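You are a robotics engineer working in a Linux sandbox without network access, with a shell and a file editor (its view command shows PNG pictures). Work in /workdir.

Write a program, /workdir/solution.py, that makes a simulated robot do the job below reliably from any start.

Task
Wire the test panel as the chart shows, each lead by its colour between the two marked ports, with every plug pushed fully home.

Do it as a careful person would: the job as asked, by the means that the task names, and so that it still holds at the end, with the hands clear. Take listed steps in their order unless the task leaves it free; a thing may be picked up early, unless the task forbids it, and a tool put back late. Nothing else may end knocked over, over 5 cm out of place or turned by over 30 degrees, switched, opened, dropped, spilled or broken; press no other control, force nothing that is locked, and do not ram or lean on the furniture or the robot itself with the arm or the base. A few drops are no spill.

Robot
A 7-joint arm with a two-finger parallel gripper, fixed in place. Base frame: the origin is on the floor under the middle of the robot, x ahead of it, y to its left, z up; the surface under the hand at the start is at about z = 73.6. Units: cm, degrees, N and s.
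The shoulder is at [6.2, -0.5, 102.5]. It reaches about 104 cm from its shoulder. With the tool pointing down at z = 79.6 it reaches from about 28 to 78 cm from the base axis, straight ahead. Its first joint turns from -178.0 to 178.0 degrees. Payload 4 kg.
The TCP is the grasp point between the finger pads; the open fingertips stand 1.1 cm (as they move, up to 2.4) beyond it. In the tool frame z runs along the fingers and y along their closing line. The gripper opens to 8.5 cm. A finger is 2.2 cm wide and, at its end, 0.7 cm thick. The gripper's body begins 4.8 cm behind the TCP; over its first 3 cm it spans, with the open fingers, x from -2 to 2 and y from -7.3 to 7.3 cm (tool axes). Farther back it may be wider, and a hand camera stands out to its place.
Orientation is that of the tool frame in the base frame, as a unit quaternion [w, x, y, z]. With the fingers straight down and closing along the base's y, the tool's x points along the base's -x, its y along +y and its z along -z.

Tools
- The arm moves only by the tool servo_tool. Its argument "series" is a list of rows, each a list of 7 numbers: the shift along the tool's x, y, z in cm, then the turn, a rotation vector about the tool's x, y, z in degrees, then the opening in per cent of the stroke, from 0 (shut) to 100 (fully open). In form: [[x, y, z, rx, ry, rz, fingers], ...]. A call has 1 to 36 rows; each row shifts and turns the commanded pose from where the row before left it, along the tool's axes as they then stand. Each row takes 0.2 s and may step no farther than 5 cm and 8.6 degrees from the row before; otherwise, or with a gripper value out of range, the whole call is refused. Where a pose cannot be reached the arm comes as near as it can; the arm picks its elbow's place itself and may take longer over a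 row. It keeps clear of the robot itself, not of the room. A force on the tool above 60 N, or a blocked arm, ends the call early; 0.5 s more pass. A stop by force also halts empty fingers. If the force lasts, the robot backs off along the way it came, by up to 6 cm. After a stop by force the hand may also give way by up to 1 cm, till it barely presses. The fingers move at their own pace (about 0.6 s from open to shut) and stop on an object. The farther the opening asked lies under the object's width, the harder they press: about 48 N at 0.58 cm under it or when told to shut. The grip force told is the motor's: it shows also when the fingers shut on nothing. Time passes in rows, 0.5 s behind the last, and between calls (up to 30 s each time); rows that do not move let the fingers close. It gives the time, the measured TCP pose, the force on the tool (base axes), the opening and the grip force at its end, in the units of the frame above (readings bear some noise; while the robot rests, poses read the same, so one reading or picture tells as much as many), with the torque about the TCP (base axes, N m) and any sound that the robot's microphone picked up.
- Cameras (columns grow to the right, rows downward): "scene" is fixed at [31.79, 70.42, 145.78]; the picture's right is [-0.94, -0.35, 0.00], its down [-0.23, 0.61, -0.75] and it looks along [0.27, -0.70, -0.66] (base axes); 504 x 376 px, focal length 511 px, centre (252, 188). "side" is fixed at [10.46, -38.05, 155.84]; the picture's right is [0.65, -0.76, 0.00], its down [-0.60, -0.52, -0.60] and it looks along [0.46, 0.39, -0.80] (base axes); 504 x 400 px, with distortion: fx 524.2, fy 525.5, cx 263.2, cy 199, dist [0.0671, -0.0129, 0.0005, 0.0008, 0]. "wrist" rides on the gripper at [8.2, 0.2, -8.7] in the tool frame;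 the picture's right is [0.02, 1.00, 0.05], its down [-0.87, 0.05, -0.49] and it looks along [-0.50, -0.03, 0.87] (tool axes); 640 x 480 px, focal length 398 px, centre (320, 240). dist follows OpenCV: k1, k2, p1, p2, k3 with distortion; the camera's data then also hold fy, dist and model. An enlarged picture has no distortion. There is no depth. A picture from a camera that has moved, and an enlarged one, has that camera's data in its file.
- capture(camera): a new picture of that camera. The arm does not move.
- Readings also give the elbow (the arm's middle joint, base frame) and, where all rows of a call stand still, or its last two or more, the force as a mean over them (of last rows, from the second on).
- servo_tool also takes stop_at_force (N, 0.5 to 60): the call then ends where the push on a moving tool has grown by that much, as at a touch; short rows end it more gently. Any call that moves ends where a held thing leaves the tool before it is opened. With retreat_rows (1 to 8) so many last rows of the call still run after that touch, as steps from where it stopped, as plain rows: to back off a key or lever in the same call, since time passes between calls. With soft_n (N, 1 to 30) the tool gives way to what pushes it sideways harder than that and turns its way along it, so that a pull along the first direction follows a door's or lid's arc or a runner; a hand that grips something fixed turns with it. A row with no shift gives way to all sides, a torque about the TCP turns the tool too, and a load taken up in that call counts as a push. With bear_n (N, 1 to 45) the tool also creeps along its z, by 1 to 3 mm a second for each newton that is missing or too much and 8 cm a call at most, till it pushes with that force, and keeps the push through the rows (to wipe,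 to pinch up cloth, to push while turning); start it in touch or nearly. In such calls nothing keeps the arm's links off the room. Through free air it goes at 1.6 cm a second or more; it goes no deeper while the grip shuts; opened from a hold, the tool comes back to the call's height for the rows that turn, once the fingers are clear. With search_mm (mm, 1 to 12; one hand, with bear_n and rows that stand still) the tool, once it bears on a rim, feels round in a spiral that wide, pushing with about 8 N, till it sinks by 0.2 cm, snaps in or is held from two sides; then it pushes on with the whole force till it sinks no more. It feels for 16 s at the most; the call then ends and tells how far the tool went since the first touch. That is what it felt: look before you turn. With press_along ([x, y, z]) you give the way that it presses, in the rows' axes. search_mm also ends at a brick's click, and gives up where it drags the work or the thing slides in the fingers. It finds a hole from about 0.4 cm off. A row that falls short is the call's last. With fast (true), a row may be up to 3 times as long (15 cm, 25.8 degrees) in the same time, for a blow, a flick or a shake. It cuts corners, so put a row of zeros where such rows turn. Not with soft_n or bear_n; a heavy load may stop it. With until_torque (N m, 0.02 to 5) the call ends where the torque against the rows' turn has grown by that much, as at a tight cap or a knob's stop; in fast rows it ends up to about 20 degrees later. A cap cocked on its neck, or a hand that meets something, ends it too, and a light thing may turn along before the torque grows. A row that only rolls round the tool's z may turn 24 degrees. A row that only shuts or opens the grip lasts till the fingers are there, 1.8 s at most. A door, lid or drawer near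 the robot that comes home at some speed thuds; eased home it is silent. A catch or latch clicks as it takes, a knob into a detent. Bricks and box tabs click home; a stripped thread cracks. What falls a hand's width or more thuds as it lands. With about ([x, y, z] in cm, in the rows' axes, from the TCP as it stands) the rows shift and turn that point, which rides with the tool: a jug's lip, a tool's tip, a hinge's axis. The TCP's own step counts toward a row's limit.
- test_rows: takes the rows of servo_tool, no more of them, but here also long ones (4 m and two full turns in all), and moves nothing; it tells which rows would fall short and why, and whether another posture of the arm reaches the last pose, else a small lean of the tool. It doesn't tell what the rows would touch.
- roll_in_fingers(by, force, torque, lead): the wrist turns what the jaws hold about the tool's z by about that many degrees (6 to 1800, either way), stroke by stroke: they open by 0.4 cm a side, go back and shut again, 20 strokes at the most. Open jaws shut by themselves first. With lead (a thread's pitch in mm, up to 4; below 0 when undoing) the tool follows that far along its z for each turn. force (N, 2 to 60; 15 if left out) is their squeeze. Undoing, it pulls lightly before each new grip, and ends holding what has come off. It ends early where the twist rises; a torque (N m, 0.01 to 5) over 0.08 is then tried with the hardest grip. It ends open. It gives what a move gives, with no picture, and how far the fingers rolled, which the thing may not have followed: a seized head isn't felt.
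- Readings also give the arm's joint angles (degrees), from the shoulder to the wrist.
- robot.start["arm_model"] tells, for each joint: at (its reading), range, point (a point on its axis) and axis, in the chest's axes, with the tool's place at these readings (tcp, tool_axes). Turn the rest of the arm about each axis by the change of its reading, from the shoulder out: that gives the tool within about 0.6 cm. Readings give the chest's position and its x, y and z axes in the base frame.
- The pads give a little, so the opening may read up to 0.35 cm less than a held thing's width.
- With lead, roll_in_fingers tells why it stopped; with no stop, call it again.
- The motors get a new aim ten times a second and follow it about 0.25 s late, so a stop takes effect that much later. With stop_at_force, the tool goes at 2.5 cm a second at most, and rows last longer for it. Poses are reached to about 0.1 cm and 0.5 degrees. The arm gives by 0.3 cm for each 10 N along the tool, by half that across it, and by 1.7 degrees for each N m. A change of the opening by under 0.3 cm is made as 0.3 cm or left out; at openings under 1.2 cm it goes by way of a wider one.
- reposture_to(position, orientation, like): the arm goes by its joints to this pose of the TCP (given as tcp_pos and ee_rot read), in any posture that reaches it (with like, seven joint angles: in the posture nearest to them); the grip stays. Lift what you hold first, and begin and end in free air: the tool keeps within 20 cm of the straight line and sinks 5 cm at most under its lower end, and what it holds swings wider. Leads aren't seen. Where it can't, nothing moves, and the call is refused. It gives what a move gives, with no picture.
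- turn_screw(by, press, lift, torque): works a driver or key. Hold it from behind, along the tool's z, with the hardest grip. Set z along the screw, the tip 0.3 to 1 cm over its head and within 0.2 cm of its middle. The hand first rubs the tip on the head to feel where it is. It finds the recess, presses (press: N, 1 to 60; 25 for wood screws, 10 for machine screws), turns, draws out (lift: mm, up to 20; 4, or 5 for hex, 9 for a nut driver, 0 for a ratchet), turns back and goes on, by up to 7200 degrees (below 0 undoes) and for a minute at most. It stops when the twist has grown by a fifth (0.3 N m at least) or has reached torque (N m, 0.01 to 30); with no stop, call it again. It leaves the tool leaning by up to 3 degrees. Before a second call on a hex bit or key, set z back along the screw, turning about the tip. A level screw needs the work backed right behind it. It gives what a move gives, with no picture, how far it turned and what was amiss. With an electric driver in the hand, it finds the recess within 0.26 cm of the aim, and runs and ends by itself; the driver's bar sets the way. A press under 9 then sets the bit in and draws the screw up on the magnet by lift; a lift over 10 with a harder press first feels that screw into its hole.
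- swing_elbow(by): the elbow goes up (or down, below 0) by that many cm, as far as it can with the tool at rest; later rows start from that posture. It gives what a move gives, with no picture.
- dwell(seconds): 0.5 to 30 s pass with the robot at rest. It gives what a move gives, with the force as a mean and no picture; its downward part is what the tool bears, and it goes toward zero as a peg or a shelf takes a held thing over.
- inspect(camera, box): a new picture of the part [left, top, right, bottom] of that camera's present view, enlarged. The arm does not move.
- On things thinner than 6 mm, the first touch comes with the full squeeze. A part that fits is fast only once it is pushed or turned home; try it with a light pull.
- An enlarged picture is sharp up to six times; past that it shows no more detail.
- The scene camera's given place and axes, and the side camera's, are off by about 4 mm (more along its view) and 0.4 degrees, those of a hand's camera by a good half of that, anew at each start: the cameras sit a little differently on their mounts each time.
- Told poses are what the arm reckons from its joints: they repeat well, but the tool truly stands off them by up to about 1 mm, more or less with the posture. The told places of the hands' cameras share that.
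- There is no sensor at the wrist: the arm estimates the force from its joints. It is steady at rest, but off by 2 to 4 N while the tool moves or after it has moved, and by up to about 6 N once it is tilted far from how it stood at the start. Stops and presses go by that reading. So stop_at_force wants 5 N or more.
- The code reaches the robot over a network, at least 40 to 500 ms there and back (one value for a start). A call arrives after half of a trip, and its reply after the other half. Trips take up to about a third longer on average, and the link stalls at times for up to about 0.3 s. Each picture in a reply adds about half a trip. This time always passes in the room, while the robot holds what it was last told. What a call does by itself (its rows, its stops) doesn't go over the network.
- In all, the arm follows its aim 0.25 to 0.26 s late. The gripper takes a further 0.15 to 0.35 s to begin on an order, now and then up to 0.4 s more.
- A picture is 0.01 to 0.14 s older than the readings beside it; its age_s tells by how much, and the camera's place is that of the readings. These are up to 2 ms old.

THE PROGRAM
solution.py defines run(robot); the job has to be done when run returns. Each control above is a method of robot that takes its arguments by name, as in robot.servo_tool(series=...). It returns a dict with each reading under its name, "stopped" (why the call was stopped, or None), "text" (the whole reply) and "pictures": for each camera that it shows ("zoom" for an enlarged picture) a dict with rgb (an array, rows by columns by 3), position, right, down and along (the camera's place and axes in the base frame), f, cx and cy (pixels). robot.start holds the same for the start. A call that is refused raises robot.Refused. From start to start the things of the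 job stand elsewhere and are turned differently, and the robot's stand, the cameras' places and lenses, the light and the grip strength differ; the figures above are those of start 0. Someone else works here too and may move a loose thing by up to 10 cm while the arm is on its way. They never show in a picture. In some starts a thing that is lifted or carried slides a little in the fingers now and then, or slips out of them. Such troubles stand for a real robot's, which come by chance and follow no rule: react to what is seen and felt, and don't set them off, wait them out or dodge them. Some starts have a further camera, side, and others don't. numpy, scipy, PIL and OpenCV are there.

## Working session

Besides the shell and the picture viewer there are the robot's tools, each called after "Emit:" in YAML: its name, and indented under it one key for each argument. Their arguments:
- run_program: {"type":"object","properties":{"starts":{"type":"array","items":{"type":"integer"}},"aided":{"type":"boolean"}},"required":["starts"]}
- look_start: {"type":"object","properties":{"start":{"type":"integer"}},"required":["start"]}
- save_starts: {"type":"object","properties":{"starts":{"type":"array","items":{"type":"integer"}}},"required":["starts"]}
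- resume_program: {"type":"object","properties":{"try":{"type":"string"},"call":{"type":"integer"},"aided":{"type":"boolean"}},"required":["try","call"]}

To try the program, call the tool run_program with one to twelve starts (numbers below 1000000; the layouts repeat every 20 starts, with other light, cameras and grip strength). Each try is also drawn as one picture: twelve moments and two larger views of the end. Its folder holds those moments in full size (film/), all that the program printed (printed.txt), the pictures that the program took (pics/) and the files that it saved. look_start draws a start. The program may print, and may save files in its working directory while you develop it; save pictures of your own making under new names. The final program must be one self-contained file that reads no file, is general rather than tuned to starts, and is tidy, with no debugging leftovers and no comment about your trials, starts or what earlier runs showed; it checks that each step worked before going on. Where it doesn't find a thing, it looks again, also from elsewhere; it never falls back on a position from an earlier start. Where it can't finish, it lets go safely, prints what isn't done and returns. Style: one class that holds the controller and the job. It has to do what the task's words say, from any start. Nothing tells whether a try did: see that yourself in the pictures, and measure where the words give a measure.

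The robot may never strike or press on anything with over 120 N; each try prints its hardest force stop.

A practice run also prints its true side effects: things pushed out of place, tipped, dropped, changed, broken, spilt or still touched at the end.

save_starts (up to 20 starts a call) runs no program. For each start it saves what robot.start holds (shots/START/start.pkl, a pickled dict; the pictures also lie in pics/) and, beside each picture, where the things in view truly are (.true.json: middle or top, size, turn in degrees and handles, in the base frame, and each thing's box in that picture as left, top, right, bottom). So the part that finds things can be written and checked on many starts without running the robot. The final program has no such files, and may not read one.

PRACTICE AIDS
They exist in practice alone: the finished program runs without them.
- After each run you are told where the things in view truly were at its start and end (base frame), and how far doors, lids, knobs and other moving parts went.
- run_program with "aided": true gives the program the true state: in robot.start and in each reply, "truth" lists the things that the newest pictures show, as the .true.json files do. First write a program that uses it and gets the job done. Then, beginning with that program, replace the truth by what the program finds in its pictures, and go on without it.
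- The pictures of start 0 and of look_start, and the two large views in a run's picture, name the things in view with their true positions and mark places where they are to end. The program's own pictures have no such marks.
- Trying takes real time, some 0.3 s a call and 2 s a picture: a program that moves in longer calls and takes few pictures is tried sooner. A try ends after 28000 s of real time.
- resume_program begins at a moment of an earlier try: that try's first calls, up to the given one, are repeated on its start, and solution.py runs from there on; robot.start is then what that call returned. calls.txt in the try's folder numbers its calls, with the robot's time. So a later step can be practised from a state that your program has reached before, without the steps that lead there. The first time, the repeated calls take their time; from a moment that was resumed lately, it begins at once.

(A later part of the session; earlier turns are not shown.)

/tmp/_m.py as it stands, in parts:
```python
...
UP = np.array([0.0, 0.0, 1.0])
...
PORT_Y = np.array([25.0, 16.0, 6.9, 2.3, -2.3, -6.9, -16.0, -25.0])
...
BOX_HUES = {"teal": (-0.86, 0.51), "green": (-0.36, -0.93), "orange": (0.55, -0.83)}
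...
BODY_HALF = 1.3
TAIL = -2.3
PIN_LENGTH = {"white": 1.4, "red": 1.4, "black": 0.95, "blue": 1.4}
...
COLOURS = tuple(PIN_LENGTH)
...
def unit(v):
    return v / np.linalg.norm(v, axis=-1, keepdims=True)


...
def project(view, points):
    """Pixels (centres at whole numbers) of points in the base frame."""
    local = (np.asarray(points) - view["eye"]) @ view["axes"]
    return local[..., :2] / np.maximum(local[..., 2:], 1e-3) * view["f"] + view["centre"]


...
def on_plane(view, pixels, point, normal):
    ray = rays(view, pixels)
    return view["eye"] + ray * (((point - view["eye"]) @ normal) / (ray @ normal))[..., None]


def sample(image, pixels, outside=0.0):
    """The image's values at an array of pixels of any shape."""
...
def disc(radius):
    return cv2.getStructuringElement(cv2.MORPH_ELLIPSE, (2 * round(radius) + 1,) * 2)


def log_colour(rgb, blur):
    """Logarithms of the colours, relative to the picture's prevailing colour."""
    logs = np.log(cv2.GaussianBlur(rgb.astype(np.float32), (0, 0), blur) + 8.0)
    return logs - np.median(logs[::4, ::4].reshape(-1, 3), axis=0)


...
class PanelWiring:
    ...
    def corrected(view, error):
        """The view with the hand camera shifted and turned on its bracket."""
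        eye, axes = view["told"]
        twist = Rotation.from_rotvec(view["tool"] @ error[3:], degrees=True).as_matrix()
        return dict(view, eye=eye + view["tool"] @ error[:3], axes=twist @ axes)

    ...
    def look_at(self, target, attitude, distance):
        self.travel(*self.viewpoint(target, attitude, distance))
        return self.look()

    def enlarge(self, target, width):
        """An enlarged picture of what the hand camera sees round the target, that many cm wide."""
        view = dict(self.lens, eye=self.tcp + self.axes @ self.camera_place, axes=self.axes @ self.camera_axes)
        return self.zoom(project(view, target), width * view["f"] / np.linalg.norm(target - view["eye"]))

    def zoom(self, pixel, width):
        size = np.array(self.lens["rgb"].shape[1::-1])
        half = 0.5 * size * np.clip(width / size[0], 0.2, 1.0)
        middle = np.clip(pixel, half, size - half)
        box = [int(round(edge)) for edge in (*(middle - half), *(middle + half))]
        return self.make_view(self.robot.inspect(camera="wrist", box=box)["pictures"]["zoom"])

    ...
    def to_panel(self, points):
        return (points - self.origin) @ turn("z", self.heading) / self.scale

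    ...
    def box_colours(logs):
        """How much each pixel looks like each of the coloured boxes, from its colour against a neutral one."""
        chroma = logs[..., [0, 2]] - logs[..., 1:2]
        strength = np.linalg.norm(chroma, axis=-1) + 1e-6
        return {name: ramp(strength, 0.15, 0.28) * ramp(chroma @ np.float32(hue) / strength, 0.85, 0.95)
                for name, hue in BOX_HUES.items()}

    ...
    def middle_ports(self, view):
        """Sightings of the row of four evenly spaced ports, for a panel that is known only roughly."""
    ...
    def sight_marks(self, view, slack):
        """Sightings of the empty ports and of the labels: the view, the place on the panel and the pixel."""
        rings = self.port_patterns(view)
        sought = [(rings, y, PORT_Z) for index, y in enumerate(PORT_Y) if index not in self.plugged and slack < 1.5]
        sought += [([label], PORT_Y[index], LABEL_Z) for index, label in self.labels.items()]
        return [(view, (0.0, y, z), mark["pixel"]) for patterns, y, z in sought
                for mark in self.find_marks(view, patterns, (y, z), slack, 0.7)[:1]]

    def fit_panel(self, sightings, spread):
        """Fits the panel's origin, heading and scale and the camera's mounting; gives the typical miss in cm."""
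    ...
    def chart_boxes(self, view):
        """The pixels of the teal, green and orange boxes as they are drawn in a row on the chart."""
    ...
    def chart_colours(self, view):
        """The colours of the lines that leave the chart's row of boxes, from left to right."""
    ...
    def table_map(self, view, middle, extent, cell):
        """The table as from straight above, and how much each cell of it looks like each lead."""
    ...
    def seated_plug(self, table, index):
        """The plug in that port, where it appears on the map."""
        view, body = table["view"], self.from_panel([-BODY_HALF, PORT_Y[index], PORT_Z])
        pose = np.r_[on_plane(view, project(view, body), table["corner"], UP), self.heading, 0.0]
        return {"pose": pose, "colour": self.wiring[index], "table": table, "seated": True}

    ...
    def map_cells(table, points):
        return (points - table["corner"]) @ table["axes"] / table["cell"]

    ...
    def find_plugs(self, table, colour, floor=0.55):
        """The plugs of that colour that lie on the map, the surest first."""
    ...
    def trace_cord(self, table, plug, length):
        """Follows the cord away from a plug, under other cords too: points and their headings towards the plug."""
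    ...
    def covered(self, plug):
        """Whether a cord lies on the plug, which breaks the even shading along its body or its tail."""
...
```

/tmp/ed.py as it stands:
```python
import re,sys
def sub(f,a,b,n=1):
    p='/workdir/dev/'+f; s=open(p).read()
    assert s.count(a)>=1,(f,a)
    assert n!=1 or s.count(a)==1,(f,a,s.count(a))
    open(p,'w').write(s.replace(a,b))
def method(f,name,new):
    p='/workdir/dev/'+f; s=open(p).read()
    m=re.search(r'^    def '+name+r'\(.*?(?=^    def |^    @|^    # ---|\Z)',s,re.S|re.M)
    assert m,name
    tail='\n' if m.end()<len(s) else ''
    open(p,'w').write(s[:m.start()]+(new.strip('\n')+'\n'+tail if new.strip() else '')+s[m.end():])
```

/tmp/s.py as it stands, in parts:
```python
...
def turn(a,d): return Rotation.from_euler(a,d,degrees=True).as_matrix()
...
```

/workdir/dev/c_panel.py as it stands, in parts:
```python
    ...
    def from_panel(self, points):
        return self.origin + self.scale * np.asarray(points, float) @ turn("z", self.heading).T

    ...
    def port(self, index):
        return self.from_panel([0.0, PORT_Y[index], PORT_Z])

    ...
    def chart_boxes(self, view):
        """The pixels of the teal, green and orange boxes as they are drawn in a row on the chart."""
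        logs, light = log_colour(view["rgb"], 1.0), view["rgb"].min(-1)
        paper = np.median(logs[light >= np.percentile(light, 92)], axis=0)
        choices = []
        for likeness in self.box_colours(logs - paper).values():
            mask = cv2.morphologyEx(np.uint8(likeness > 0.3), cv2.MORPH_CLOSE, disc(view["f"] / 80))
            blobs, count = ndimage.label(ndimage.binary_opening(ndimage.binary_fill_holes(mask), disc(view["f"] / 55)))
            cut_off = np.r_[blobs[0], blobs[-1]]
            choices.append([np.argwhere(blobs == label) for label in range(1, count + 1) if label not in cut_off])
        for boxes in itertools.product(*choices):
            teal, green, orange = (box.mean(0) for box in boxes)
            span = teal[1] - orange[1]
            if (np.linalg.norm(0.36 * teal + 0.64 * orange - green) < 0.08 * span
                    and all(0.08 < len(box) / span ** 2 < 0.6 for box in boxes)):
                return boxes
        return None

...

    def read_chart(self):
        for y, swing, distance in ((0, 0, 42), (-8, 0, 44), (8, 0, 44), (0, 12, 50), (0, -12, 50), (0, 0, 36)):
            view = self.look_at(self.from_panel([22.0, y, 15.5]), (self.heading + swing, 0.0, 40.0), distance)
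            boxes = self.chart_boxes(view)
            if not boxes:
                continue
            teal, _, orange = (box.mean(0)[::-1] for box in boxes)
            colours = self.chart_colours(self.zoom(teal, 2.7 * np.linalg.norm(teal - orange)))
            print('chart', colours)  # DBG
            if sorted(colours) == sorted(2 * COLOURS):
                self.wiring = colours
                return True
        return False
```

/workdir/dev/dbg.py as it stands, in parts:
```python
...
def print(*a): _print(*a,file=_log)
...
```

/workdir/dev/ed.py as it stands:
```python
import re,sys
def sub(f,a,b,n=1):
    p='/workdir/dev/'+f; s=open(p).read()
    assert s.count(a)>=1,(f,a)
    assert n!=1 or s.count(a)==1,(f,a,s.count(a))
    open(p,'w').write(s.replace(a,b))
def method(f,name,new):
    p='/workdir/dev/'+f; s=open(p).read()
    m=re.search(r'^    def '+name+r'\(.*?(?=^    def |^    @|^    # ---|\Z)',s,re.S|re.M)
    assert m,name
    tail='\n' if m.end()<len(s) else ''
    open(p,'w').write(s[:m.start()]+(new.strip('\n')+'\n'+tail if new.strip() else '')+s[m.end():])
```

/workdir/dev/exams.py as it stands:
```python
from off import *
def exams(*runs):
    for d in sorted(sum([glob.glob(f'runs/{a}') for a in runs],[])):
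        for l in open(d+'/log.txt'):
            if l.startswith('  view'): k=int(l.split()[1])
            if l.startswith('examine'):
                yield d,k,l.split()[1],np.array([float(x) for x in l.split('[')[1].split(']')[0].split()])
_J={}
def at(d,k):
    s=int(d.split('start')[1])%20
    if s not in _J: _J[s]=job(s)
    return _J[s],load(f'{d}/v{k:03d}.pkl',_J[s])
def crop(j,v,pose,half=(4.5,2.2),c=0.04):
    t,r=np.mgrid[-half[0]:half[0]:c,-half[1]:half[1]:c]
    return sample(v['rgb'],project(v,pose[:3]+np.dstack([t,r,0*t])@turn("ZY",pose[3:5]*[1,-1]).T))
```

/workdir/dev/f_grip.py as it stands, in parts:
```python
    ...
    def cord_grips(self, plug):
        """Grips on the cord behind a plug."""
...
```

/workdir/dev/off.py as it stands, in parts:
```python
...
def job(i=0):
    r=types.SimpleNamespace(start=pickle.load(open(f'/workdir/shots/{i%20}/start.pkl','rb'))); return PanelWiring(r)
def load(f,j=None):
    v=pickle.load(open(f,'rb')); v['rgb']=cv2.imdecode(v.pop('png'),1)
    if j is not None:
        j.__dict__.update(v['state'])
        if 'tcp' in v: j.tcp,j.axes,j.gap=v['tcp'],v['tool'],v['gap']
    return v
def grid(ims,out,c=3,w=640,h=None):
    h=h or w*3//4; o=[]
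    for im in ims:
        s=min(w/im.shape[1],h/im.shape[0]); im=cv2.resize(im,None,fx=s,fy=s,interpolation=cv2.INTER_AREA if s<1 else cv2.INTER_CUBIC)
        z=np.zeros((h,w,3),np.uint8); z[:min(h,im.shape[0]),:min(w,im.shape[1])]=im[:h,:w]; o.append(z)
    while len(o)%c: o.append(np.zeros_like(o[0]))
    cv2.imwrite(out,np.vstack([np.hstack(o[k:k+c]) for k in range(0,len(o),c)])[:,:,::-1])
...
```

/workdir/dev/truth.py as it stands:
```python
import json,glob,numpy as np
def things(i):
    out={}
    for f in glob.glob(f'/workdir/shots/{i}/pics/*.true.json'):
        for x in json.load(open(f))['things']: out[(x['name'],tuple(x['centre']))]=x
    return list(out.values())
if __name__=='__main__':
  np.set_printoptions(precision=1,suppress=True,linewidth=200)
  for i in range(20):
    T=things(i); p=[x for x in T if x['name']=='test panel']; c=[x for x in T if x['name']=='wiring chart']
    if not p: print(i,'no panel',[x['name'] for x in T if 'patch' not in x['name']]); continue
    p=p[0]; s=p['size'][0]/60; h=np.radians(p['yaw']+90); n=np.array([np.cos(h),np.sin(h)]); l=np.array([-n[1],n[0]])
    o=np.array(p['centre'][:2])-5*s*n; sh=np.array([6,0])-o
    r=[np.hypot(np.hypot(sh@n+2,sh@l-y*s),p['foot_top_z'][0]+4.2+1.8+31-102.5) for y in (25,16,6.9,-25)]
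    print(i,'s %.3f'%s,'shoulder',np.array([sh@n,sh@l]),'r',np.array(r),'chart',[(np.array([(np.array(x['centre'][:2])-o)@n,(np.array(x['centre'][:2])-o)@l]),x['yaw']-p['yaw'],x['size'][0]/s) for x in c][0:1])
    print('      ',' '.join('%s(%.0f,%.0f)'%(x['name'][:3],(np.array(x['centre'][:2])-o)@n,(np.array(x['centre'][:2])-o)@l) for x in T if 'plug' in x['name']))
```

```bash
cd /workdir; ls runs/034_start311 runs/034_start311/pics; cat runs/034_start311/calls.txt | cut -c1-160 | tail -16; ls runs/034_start312/pics | wc -l; cat dev/off.py; cat dev/mont.py
```

```text
runs/034_start311:
calls.txt
film
film.png
pics
printed.txt
solution.py

runs/034_start311/pics:
000_scene.json
000_scene.png
000_side.json
000_side.png
000_wrist.json
000_wrist.png
004_wrist.json
004_wrist.png
006_wrist.json
006_wrist.png
009_wrist.json
009_wrist.png
011_wrist.json
011_wrist.png
014_wrist.json
014_wrist.png
016_wrist.json
016_wrist.png
019_wrist.json
019_wrist.png
021_wrist.json
021_wrist.png
024_wrist.json
024_wrist.png
026_wrist.json
026_wrist.png
028_wrist.json
028_wrist.png
031_wrist.json
031_wrist.png
033_wrist.json
033_wrist.png
035_wrist.json
035_wrist.png
036_zoom.json
036_zoom.png
16 36.3 s servo_tool
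17 36.4 s capture
18 40.3 s servo_tool
19 40.4 s capture
20 41.8 s servo_tool
21 42.0 s capture
22 43.6 s servo_tool
23 43.7 s capture
24 45.7 s servo_tool
25 45.8 s capture
26 48.0 s servo_tool
27 48.1 s capture
28 49.7 s servo_tool
29 49.8 s capture
30 50.2 s inspect
31 53.7 s reposture_to
344
import sys,pickle,glob,time,importlib.util,numpy as np,cv2,types
sys.path.insert(0,'/workdir/dev')
from truth import things
np.set_printoptions(precision=3,suppress=True,linewidth=200)
src=''.join(open(f).read() for f in sorted(glob.glob('/workdir/dev/[a-z]_*.py')))
open('/tmp/_m.py','w').write(src)
exec(compile(src,'/tmp/_m.py','exec'))
def job(i=0):
    r=types.SimpleNamespace(start=pickle.load(open(f'/workdir/shots/{i%20}/start.pkl','rb'))); return PanelWiring(r)
def load(f,j=None):
    v=pickle.load(open(f,'rb')); v['rgb']=cv2.imdecode(v.pop('png'),1)
    if j is not None:
        j.__dict__.update(v['state'])
        if 'tcp' in v: j.tcp,j.axes,j.gap=v['tcp'],v['tool'],v['gap']
    return v
def grid(ims,out,c=3,w=640,h=None):
    h=h or w*3//4; o=[]
    for im in ims:
        s=min(w/im.shape[1],h/im.shape[0]); im=cv2.resize(im,None,fx=s,fy=s,interpolation=cv2.INTER_AREA if s<1 else cv2.INTER_CUBIC)
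        z=np.zeros((h,w,3),np.uint8); z[:min(h,im.shape[0]),:min(w,im.shape[1])]=im[:h,:w]; o.append(z)
    while len(o)%c: o.append(np.zeros_like(o[0]))
    cv2.imwrite(out,np.vstack([np.hstack(o[k:k+c]) for k in range(0,len(o),c)])[:,:,::-1])
def drawplug(j,im,v,pose,col=(0,255,0),k=1):
    for u in project(v,j.outline(pose,v['eye'])[0]): cv2.circle(im,tuple(int(x) for x in np.round((u+0.5)*k-0.5)),1,col,-1)
def evim(t):
    im=np.dstack([t['red']+t['white'],t['white']+t['black'],t['blue']+t['white']])*0.8+0.2*t['seen'][...,None]
    return (np.clip(im,0,1)*255).astype(np.uint8).transpose(1,0,2).copy()
def true_err(j,plug,T):
    pose=plug['pose'];c=pose[:3]+plug_axis(pose)*(PIN_LENGTH[plug['colour']]-1)/2*j.scale
    L=[x for x in T if x['name']==plug['colour']+' patch plug']
    if not L: return None
    x=min(L,key=lambda x:np.linalg.norm(c-x['centre']))
    return np.r_[(c-x['centre'])@turn('z',pose[3]),(pose[3]-x['yaw'])%180-90,pose[4],x['tilt']-90]
PanelWiring.true_error=lambda *a:None
np.set_printoptions(legacy='1.25')
import sys,cv2,numpy as np,pickle,os
def mont(files,out,c=3,w=640):
    ims=[]
    for f in files:
        im=cv2.imread(f) if not f.endswith('.pkl') else pickle.load(open(f,'rb'))['rgb'][:,:,::-1].copy()
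        h=w*3//4; s=min(w/im.shape[1],h/im.shape[0]); im=cv2.resize(im,None,fx=s,fy=s,interpolation=cv2.INTER_AREA)
        z=np.zeros((h,w,3),np.uint8); z[:min(h,im.shape[0]),:min(w,im.shape[1])]=im[:h,:w]
        cv2.putText(z,os.path.basename(f)[:-4],(5,18),0,0.55,(0,255,255),2); ims.append(z)
    while len(ims)%c: ims.append(np.zeros_like(ims[0]))
    cv2.imwrite(out,np.vstack([np.hstack(ims[k:k+c]) for k in range(0,len(ims),c)]))
if __name__=='__main__':
    mont(sys.argv[4:],sys.argv[1],int(sys.argv[2]),int(sys.argv[3]))
```

View /workdir/runs/034_start312/film.png

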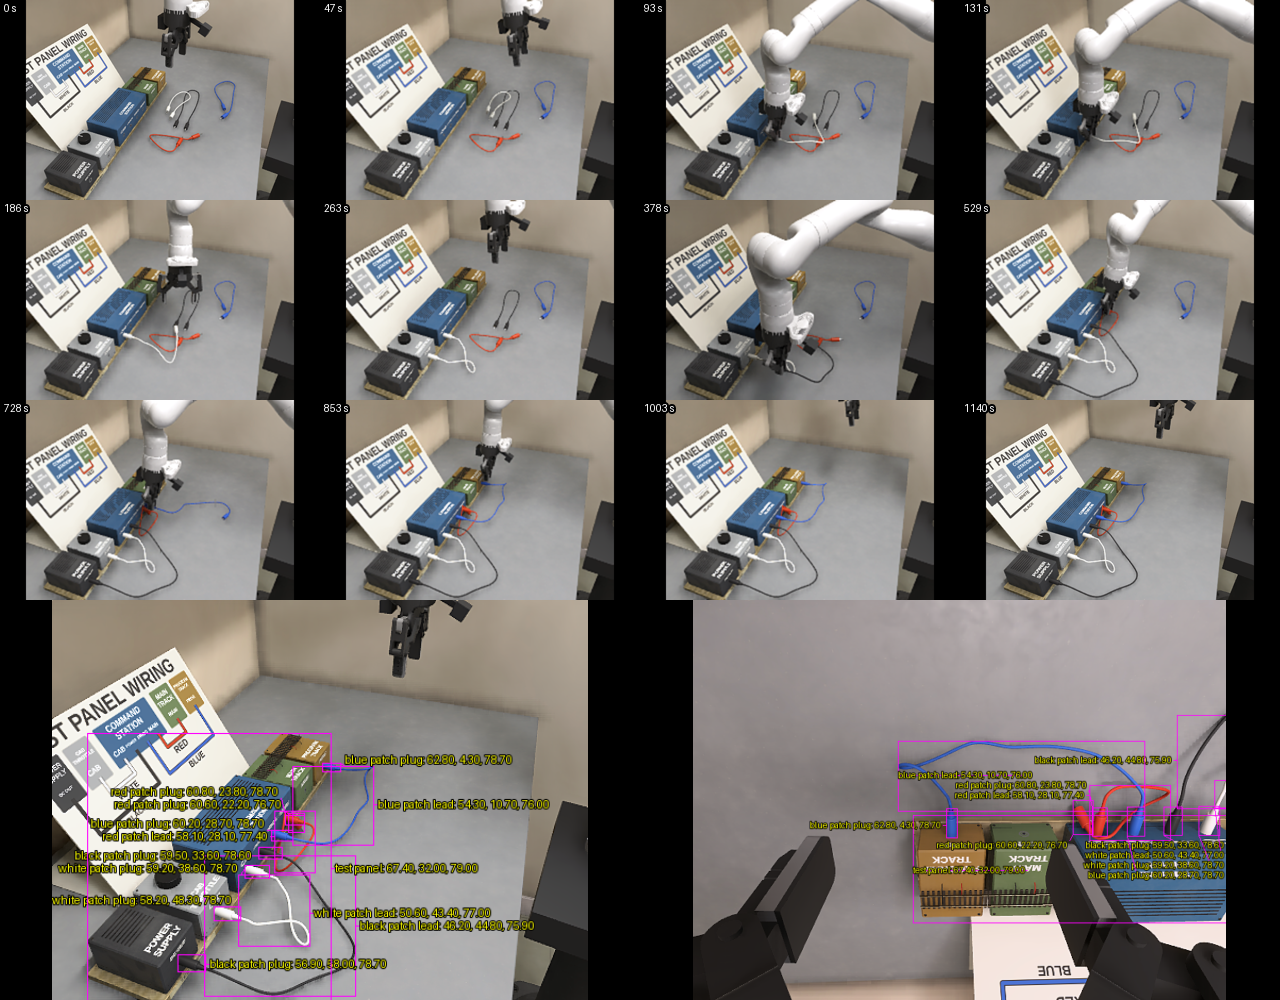

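```bash
cd /workdir && P=runs/034_start311/pics; ./py dev/mont.py v/a.jpg 4 400 $P/024_wrist.png $P/026_wrist.png $P/028_wrist.png $P/031_wrist.png $P/033_wrist.png $P/035_wrist.png $P/036_zoom.png $P/000_scene.png; cat runs/034_start312/pics/024_wrist.json; ls runs/034_start312/pics/*.png | sed 's/.*\///; s/.png//; s/_wrist//' | tr '\n' ' ' | cut -c1-700; grep -n "inspect" runs/034_start312/calls.txt
```

```text
{"position": [47.55, 27.93, 110.33], "right": [-0.1615, 0.9867, -0.0197], "down": [0.3613, 0.0776, 0.9292], "along": [0.9184, 0.143, -0.3691], "f": 373.9, "cx": 320.0, "cy": 240.0, "age_s": 0.019}000_scene 000_side 000 004 006 009 011 014 017 019 022 024 025_zoom 028 030 033 035 049_zoom 070 072 074 077 093 095 098 110_zoom 127 129 132 134 136 148_zoom 164 166 168 171 182_zoom 198 200 202 204 206 217_zoom 236 253 255 257 259 261 263 265 267 269 272 275 277 280 282 284 286 289 291 293 295 297 299 301 303 305 307 310 313 315 317 319 321 323 325 327 330 332 334 345_zoom 361 363 365 367 378_zoom 394 396 398 400 402 404 406 408 410 412 414 416 419 422 424 426 428 430 432 434 436 438 440 442 444 446 448 452 454 456 458 460 462 464 466 468 470 472 474 476 478 480 484 486 488 490 492 494 496 498 500 502 504 506 508 510 512 515 518 520 522 524 526 528 530 532 534 536 538 540 542 544 547 549 5
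20:20 44.1 s inspect
38:38 91.3 s inspect
86:86 214.8 s inspect
118:118 299.3 s inspect
148:148 386.0 s inspect
180:180 467.7 s inspect
299:299 731.4 s inspect
330:330 815.6 s inspect
```

View /workdir/v/a.jpg

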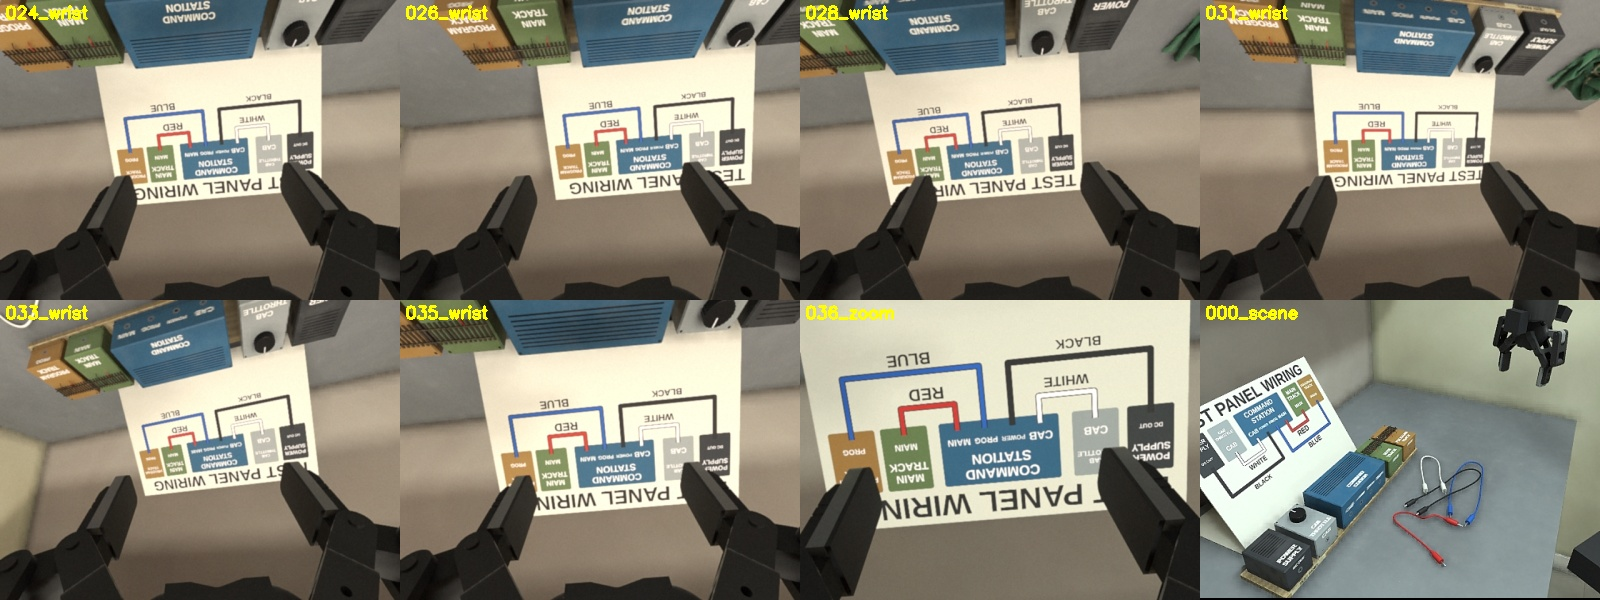

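```bash
cd /workdir && cat > dev/pic.py <<'EOF'
from off import *
import json
def pic(f):
    d=json.load(open(f[:-4]+'.json'))
    return {'rgb':cv2.imread(f)[:,:,::-1].copy(),'f':d['f'],'centre':np.array([d['cx'],d['cy']])-0.5,'eye':np.array(d['position'],float),'axes':np.column_stack([d[k] for k in ('right','down','along')])}
EOF
cat > /tmp/c.py <<'EOF'
from pic import *
j=job(11); ims=[]
for n in ('024_wrist','026_wrist','031_wrist','036_zoom'):
    v=pic(f'runs/034_start311/pics/{n}.png')
    logs, light = log_colour(v["rgb"], 1.0), v["rgb"].min(-1)
    m=light >= np.percentile(light, 92)
    paper = np.median(logs[m], axis=0); print(n,np.median(v['rgb'][m],axis=0))
    c=j.box_colours(logs-paper)
    ims.append((np.dstack([c['orange'],c['green'],c['teal']])*255).astype(np.uint8))
    if 'zoom' in n:
        for name,(x,y) in dict(teal=(1045-800,470-300),green=(895-800,455-300),orange=(850-800,470-300)).items():
            x,y=int(x*1.6),int(y*1.6)
            l=np.median((logs-paper)[y-3:y+4,x-3:x+4].reshape(-1,3),axis=0); ch=l[[0,2]]-l[1]; print(name,v['rgb'][y,x],ch,np.linalg.norm(ch),unit(ch)@BOX_HUES[name])
grid(ims,'v/a.jpg',4,320)
EOF
./py /tmp/c.py; cat dev/charts.py
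```

```text
024_wrist [255. 253. 225.]
026_wrist [255. 254. 226.]
031_wrist [255. 253. 225.]
036_zoom [240. 238. 212.]
teal [ 65 107 133] [-0.483  0.307] 0.5719607 0.9993736058473587
green [106 126  80] [-0.167 -0.309] 0.35115376 0.9891986578702927
orange [72 71 59] [ 0.065 -0.118] 0.13462643 0.9923983535170555
from off import *
bad=[]; n=0
for d in sorted(sum([glob.glob(f'runs/{a}_*') for a in sys.argv[1:]],[])):
    for l in open(d+'/log.txt'):
        if l.startswith('  view'): k=int(l.split()[1])
        if l.startswith('chart'):
            j=job(int(d.split('start')[1])); v=load(f'{d}/v{k:03d}.pkl',j); c=j.chart_colours(v); n+=1
            if c!='black white white black blue red red blue'.split():
                print(d,k,c); rgb=v['rgb'].astype(np.float32); logs=log_colour(rgb,1.0); light=rgb.min(-1)
                b=j.box_colours(logs-np.median(logs[light>=np.percentile(light,92)],axis=0))
                bad+=[v['rgb'],np.uint8(255*np.dstack([b['orange'],b['green'],b['teal']]))]
print(n,'views')
if bad: grid(bad[:12],'v/m.jpg',4,400)
```

View /workdir/v/a.jpg

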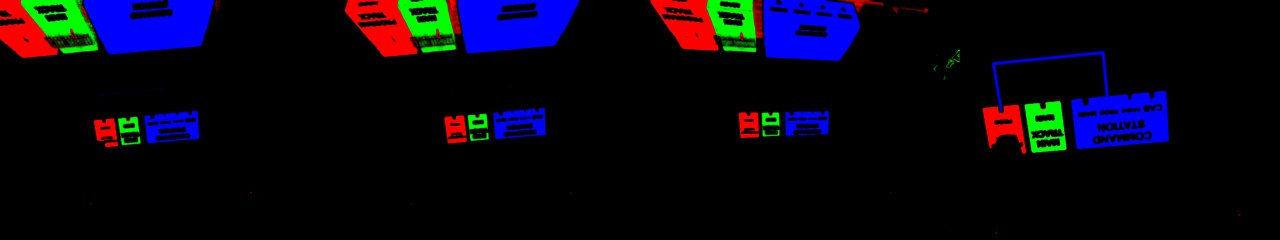

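```bash
cd /workdir && cat > /tmp/c.py <<'EOF'
from pic import *
j=job(11); ims=[]
for n in ('024_wrist','026_wrist','031_wrist','036_zoom'):
    view=pic(f'runs/034_start311/pics/{n}.png')
    logs, light = log_colour(view["rgb"], 1.0), view["rgb"].min(-1)
    paper = np.median(logs[light >= np.percentile(light, 92)], axis=0)
    o=[]
    for likeness in j.box_colours(logs - paper).values():
        mask = cv2.morphologyEx(np.uint8(likeness > 0.3), cv2.MORPH_CLOSE, disc(view["f"] / 80))
        o.append(0.4*mask+0.6*ndimage.binary_opening(ndimage.binary_fill_holes(mask), disc(view["f"] / 55)))
    ims.append((np.dstack(o[::-1])*255).astype(np.uint8))
    b=j.chart_boxes(view); print(n,view['f'],b and [len(x) for x in b],j.chart_colours(view))
grid(ims,'v/a.jpg',4,320)
EOF
./py /tmp/c.py
```

```text
024_wrist 323.4 None []
026_wrist 323.4 None []
031_wrist 323.4 None []
036_zoom 488.2 None []
```

View /workdir/v/a.jpg

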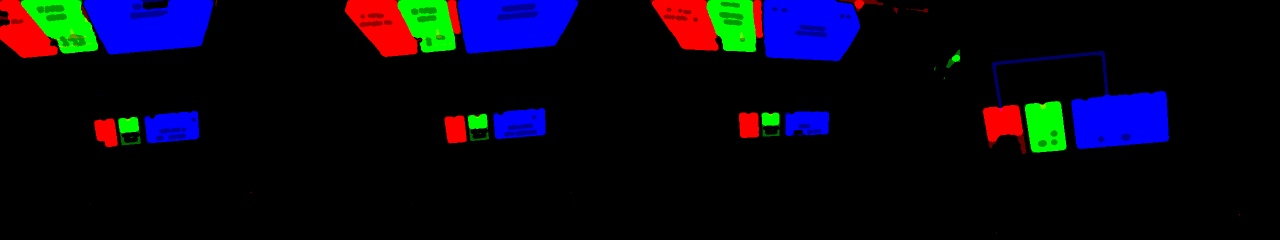

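```bash
cd /workdir && cat > /tmp/e.py <<'EOF'
from ed import *
sub('c_panel.py', '''            if (np.linalg.norm(0.36 * teal + 0.64 * orange - green) < 0.08 * span
                    and all(0.08 < len(box) / span ** 2 < 0.6 for box in boxes)):''', '''            down, across = np.abs(0.36 * teal + 0.64 * orange - green)
            if down < 0.25 * span and across < 0.08 * span and all(0.04 < len(box) / span ** 2 < 0.6 for box in boxes):''')
method('c_panel.py','read_chart','''
    def read_chart(self):
        """Notes the colour that the chart gives to each port."""
        looks = ((0, 0, 42), (-8, 0, 44), (8, 0, 44), (0, 12, 50), (0, -12, 50), (0, 0, 36))
        for height, (y, swing, distance) in itertools.product((18.0, 13.0), looks):
            view = self.look_at(self.from_panel([22.0, y, height]), (self.heading + swing, 0.0, 40.0), distance)
            boxes = self.chart_boxes(view)
            if boxes:
                teal, _, orange = (box.mean(0)[::-1] for box in boxes)
                view = self.zoom(teal, 2.7 * np.linalg.norm(teal - orange))
            else:
                view = self.enlarge(self.from_panel([22.0, y, 19.0]), 55.0)
            colours = self.chart_colours(view)
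            print('chart', colours)  # DBG
            if sorted(colours) == sorted(2 * COLOURS):
                self.wiring = colours
                return True
        return False
''')
EOF
./py /tmp/e.py; cat > dev/charts2.py <<'EOF'
from pic import *
import os
j=job(0); W='black white white black blue red red blue'.split(); n=0; bad=[]; rng=np.random.default_rng(0); tot=[0,0,0,0]; fs=[]
def aug(v):
    x=v['rgb'].astype(np.float32)/255
    x=cv2.GaussianBlur(x,(0,0),rng.uniform(0.3,0.9))*rng.uniform(0.7,1.2)*rng.uniform(0.93,1.07,3)
    g=x.mean(-1,keepdims=True); x=g+(x-g)*rng.uniform(0.8,1.15)
    return dict(v,rgb=np.uint8(np.clip(x*255+rng.normal(size=x.shape)*rng.uniform(0,4),0,255)))
for d in sorted(glob.glob('runs/0*')):
    z=sorted(glob.glob(d+'/pics/*zoom.png'))
    if int(d[5:8])<15 or not z or int(os.path.basename(z[0])[:3])>40 or not os.path.exists(d+'/pics/000_scene.png'): continue
    k=int(os.path.basename(z[0])[:3]); v=pic(z[0]); wf=f'{d}/pics/{k-1:03d}_wrist.png'
    if v['axes'][2,2]<-0.6 or not os.path.exists(wf): continue
    w=pic(wf); n+=1; fs.append(w['f'])
    c=j.chart_colours(v)
    if c!=W or not j.chart_boxes(w): print(d,c,bool(j.chart_boxes(w)))
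    for _ in range(3):
        a=aug(v); c=j.chart_colours(a); tot[0]+=1; tot[1]+=c!=W; tot[2]+=c!=W and sorted(c)==sorted(W); tot[3]+=not j.chart_boxes(aug(w))
        if c!=W: bad.append(a['rgb']); print('  aug',d,c)
print(n,tot,np.percentile(fs,[0,10,50,90,100]))
if bad: grid(bad[:8],'v/a.jpg',4,320)
for f in ('024','026','028','031','033','035'): print(bool(j.chart_boxes(pic(f'runs/034_start311/pics/{f}_wrist.png'))),end=' ')
EOF
./py dev/charts2.py; P=runs/034_start312/pics; ./py dev/mont.py v/b.jpg 4 400 $P/200_wrist.png $P/206_wrist.png $P/217_zoom.png $P/236_wrist.png $P/253_wrist.png $P/257_wrist.png $P/286_wrist.png $P/361_wrist.png
```

```text
90 [270, 0, 0, 3] [321.9  328.02 360.1  400.72 407.6 ]
True True True True True True 
```

View /workdir/v/b.jpg

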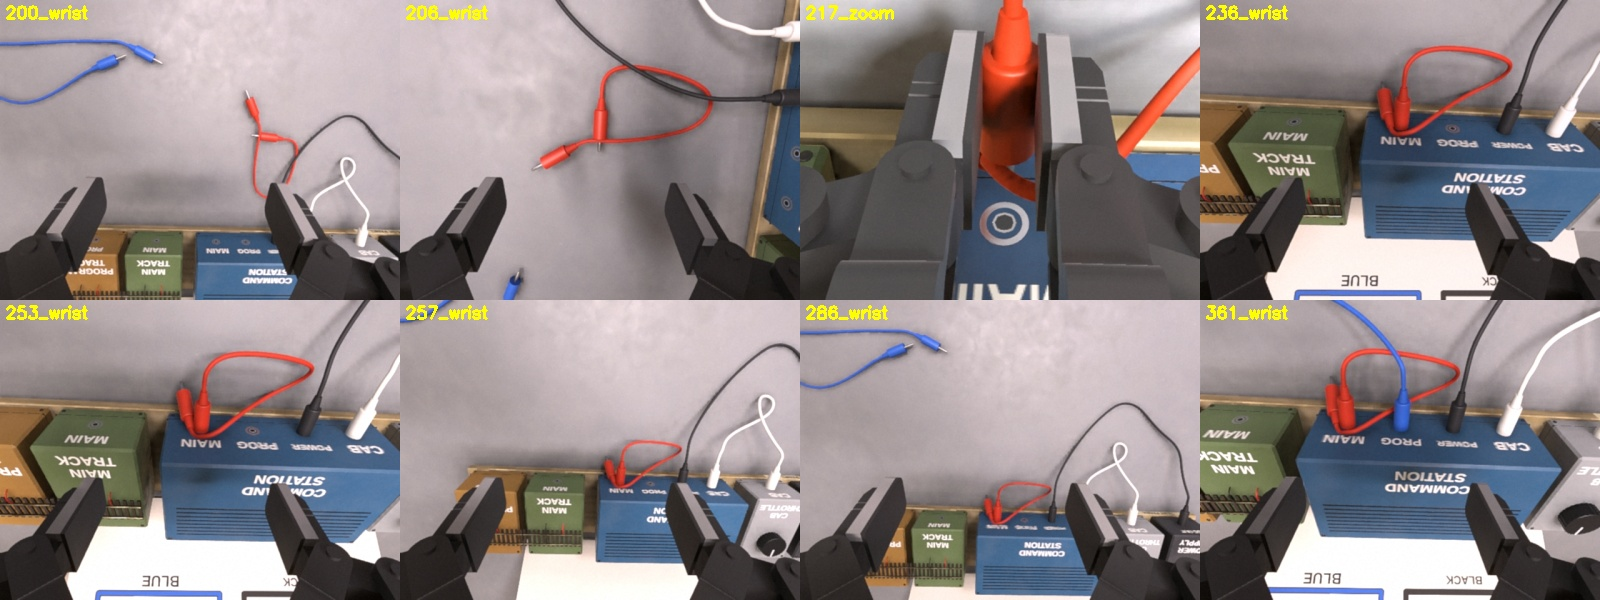

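```bash
cd /workdir && cat > dev/s312.py <<'EOF'
from pic import *
def setup():
    j=job(12); j.heading=6.0; j.scale=1.075; j.origin=np.array([67.3,31.95,74.35])-turn('z',6.0)[:,0]*6*1.075
    j.wiring='black white white black blue red red blue'.split()
    P='runs/034_start312/pics/'
    def hv(n):
        v=pic(P+n+'_wrist.png'); tool=v['axes']@j.camera_axes.T
        v.update(told=(v['eye'],v['axes']),tool=tool,tcp=v['eye']-tool@j.camera_place,gap=8.5); return j.corrected(v,j.mount_error)
    views=[hv(n) for n in ('004','006','009','011','014','017','019','022')]
    j.fit_panel([s for v in views[:2] for s in j.middle_ports(v)],[5,5,2,10,.1,0])
    for slack in (1.0,0.4):
        m=j.fit_panel([s for v in views for s in j.sight_marks(v,slack)],[5,5,2,10,.1,.3]); views=[j.corrected(v,j.mount_error) for v in views]
    return j,hv
if __name__=='__main__':
    j,hv=setup(); print(j.origin,j.heading,j.scale)
    j.plugged={i:0 for i in (0,1,2,3,5)}; index=5; ims=[]
    for n in ('284','286','289'):
        view=hv(n); print(n,j.to_panel(view['eye']))
        table=j.table_map(view,j.from_panel([-15.0, PORT_Y[index], 0.0]),(30.,35.),0.08)
        plug=j.seated_plug(table,index); cord=j.trace_cord(table,plug,50.0); print(len(cord)); im=view['rgb'].copy()
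        for u in project(view,cord[:,:3]): cv2.circle(im,tuple(int(x) for x in u),1,(0,255,0),-1)
        if len(cord)>24:
            heading = cord[-1, 3] + 180.0
            plug.update(pose=np.r_[cord[-1, :3] - TAIL * turn("z", heading)[:, 0], heading, 0.0], seated=False)
            for u in project(view,j.trace_cord(table,plug,18.0)[:,:3]): cv2.circle(im,tuple(int(x) for x in u),1,(255,255,0),-1)
            print([round(g['cost'],1) for g in j.cord_grips(plug)])
        c=project(view,j.port(5)).astype(int); ims.append(im[max(c[1]-110,0):c[1]+40,max(c[0]-60,0):c[0]+140])
    grid(ims,'v/a.jpg',3,400)
EOF
./py dev/s312.py
cat > /tmp/x.py <<'EOF'
from exams import *
from s312 import setup
def cross(j,table,pose,colour):
    things=np.max([table[c] for c in ('red','blue','white')]+[cv2.morphologyEx(table["black"], cv2.MORPH_OPEN, disc(0.13 / table["cell"]))],axis=0)
    out=[]
    for side in (1,-1):
        g=np.mgrid[BODY_HALF+0.3:BODY_HALF+PIN_LENGTH[colour]+0.3:0.05,0.45:0.65:3j,0:0:1j][...,0].transpose(1,2,0)*[1,side,1]
        p=pose[:3]+j.scale*g@turn("ZY",pose[3:5]*[1,-1]).T
        p=on_plane(table['view'],project(table['view'],p),table['corner'],UP)
        out.append(ndimage.uniform_filter1d(sample(things,j.map_cells(table,p)).mean(1),4).max())
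    return out
R=[]
j,hv=setup(); v=hv('206'); t=j.table_map(v,on_plane(v,[320,200],j.origin,UP),(18.,18.),0.06)
for p in j.find_plugs(t,'red'): R.append((min(cross(j,t,p['pose'],'red')),'312',crop(j,v,p['pose']),False))
for d,k,c,pose in exams('029_*','03[0-3]_*'):
    j,v=at(d,k); j.plugged={}; t=j.table_map(v,pose[:3],(7.,7.),0.06)
    R.append((min(cross(j,t,pose,c)),d[6:8]+d[14:]+':%d'%k,crop(j,v,pose),j.covered({'table':t,'pose':pose})))
R.sort(key=lambda r:-r[0]); print(len(R),[round(float(r[0]),2) for r in R[:60]])
ims=[]
for r in R[:28]:
    im=r[2].copy(); cv2.putText(im,r[1],(0,12),0,0.42,(255,255,0),1); cv2.putText(im,'%.2f %s'%(r[0],'C'*int(r[3])),(0,26),0,0.42,(255,255,0),1); ims.append(im)
cv2.imwrite('v/b.jpg',np.vstack([np.hstack(ims[:14]),np.hstack(ims[14:])])[:,:,::-1])
EOF
./py /tmp/x.py
```

```text
[60.926 31.234 74.322] 5.700841984236786 1.0783197816024015
284 [-11.668  -7.972  20.725]
38
[]
286 [-21.417  -8.67   38.374]
37
[]
289 [-22.811 -11.793  34.775]
22
623 [1.0, 1.0, 1.0, 1.0, 1.0, 1.0, 1.0, 1.0, 1.0, 1.0, 1.0, 1.0, 1.0, 1.0, 1.0, 1.0, 1.0, 1.0, 1.0, 1.0, 1.0, 1.0, 1.0, 1.0, 1.0, 1.0, 1.0, 1.0, 0.99, 0.97, 0.97, 0.95, 0.95, 0.93, 0.92, 0.9, 0.88, 0.88, 0.87, 0.86, 0.85, 0.84, 0.83, 0.78, 0.75, 0.74, 0.73, 0.72, 0.71, 0.71, 0.7, 0.67, 0.65, 0.65, 0.65, 0.62, 0.62, 0.61, 0.6, 0.56]
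```

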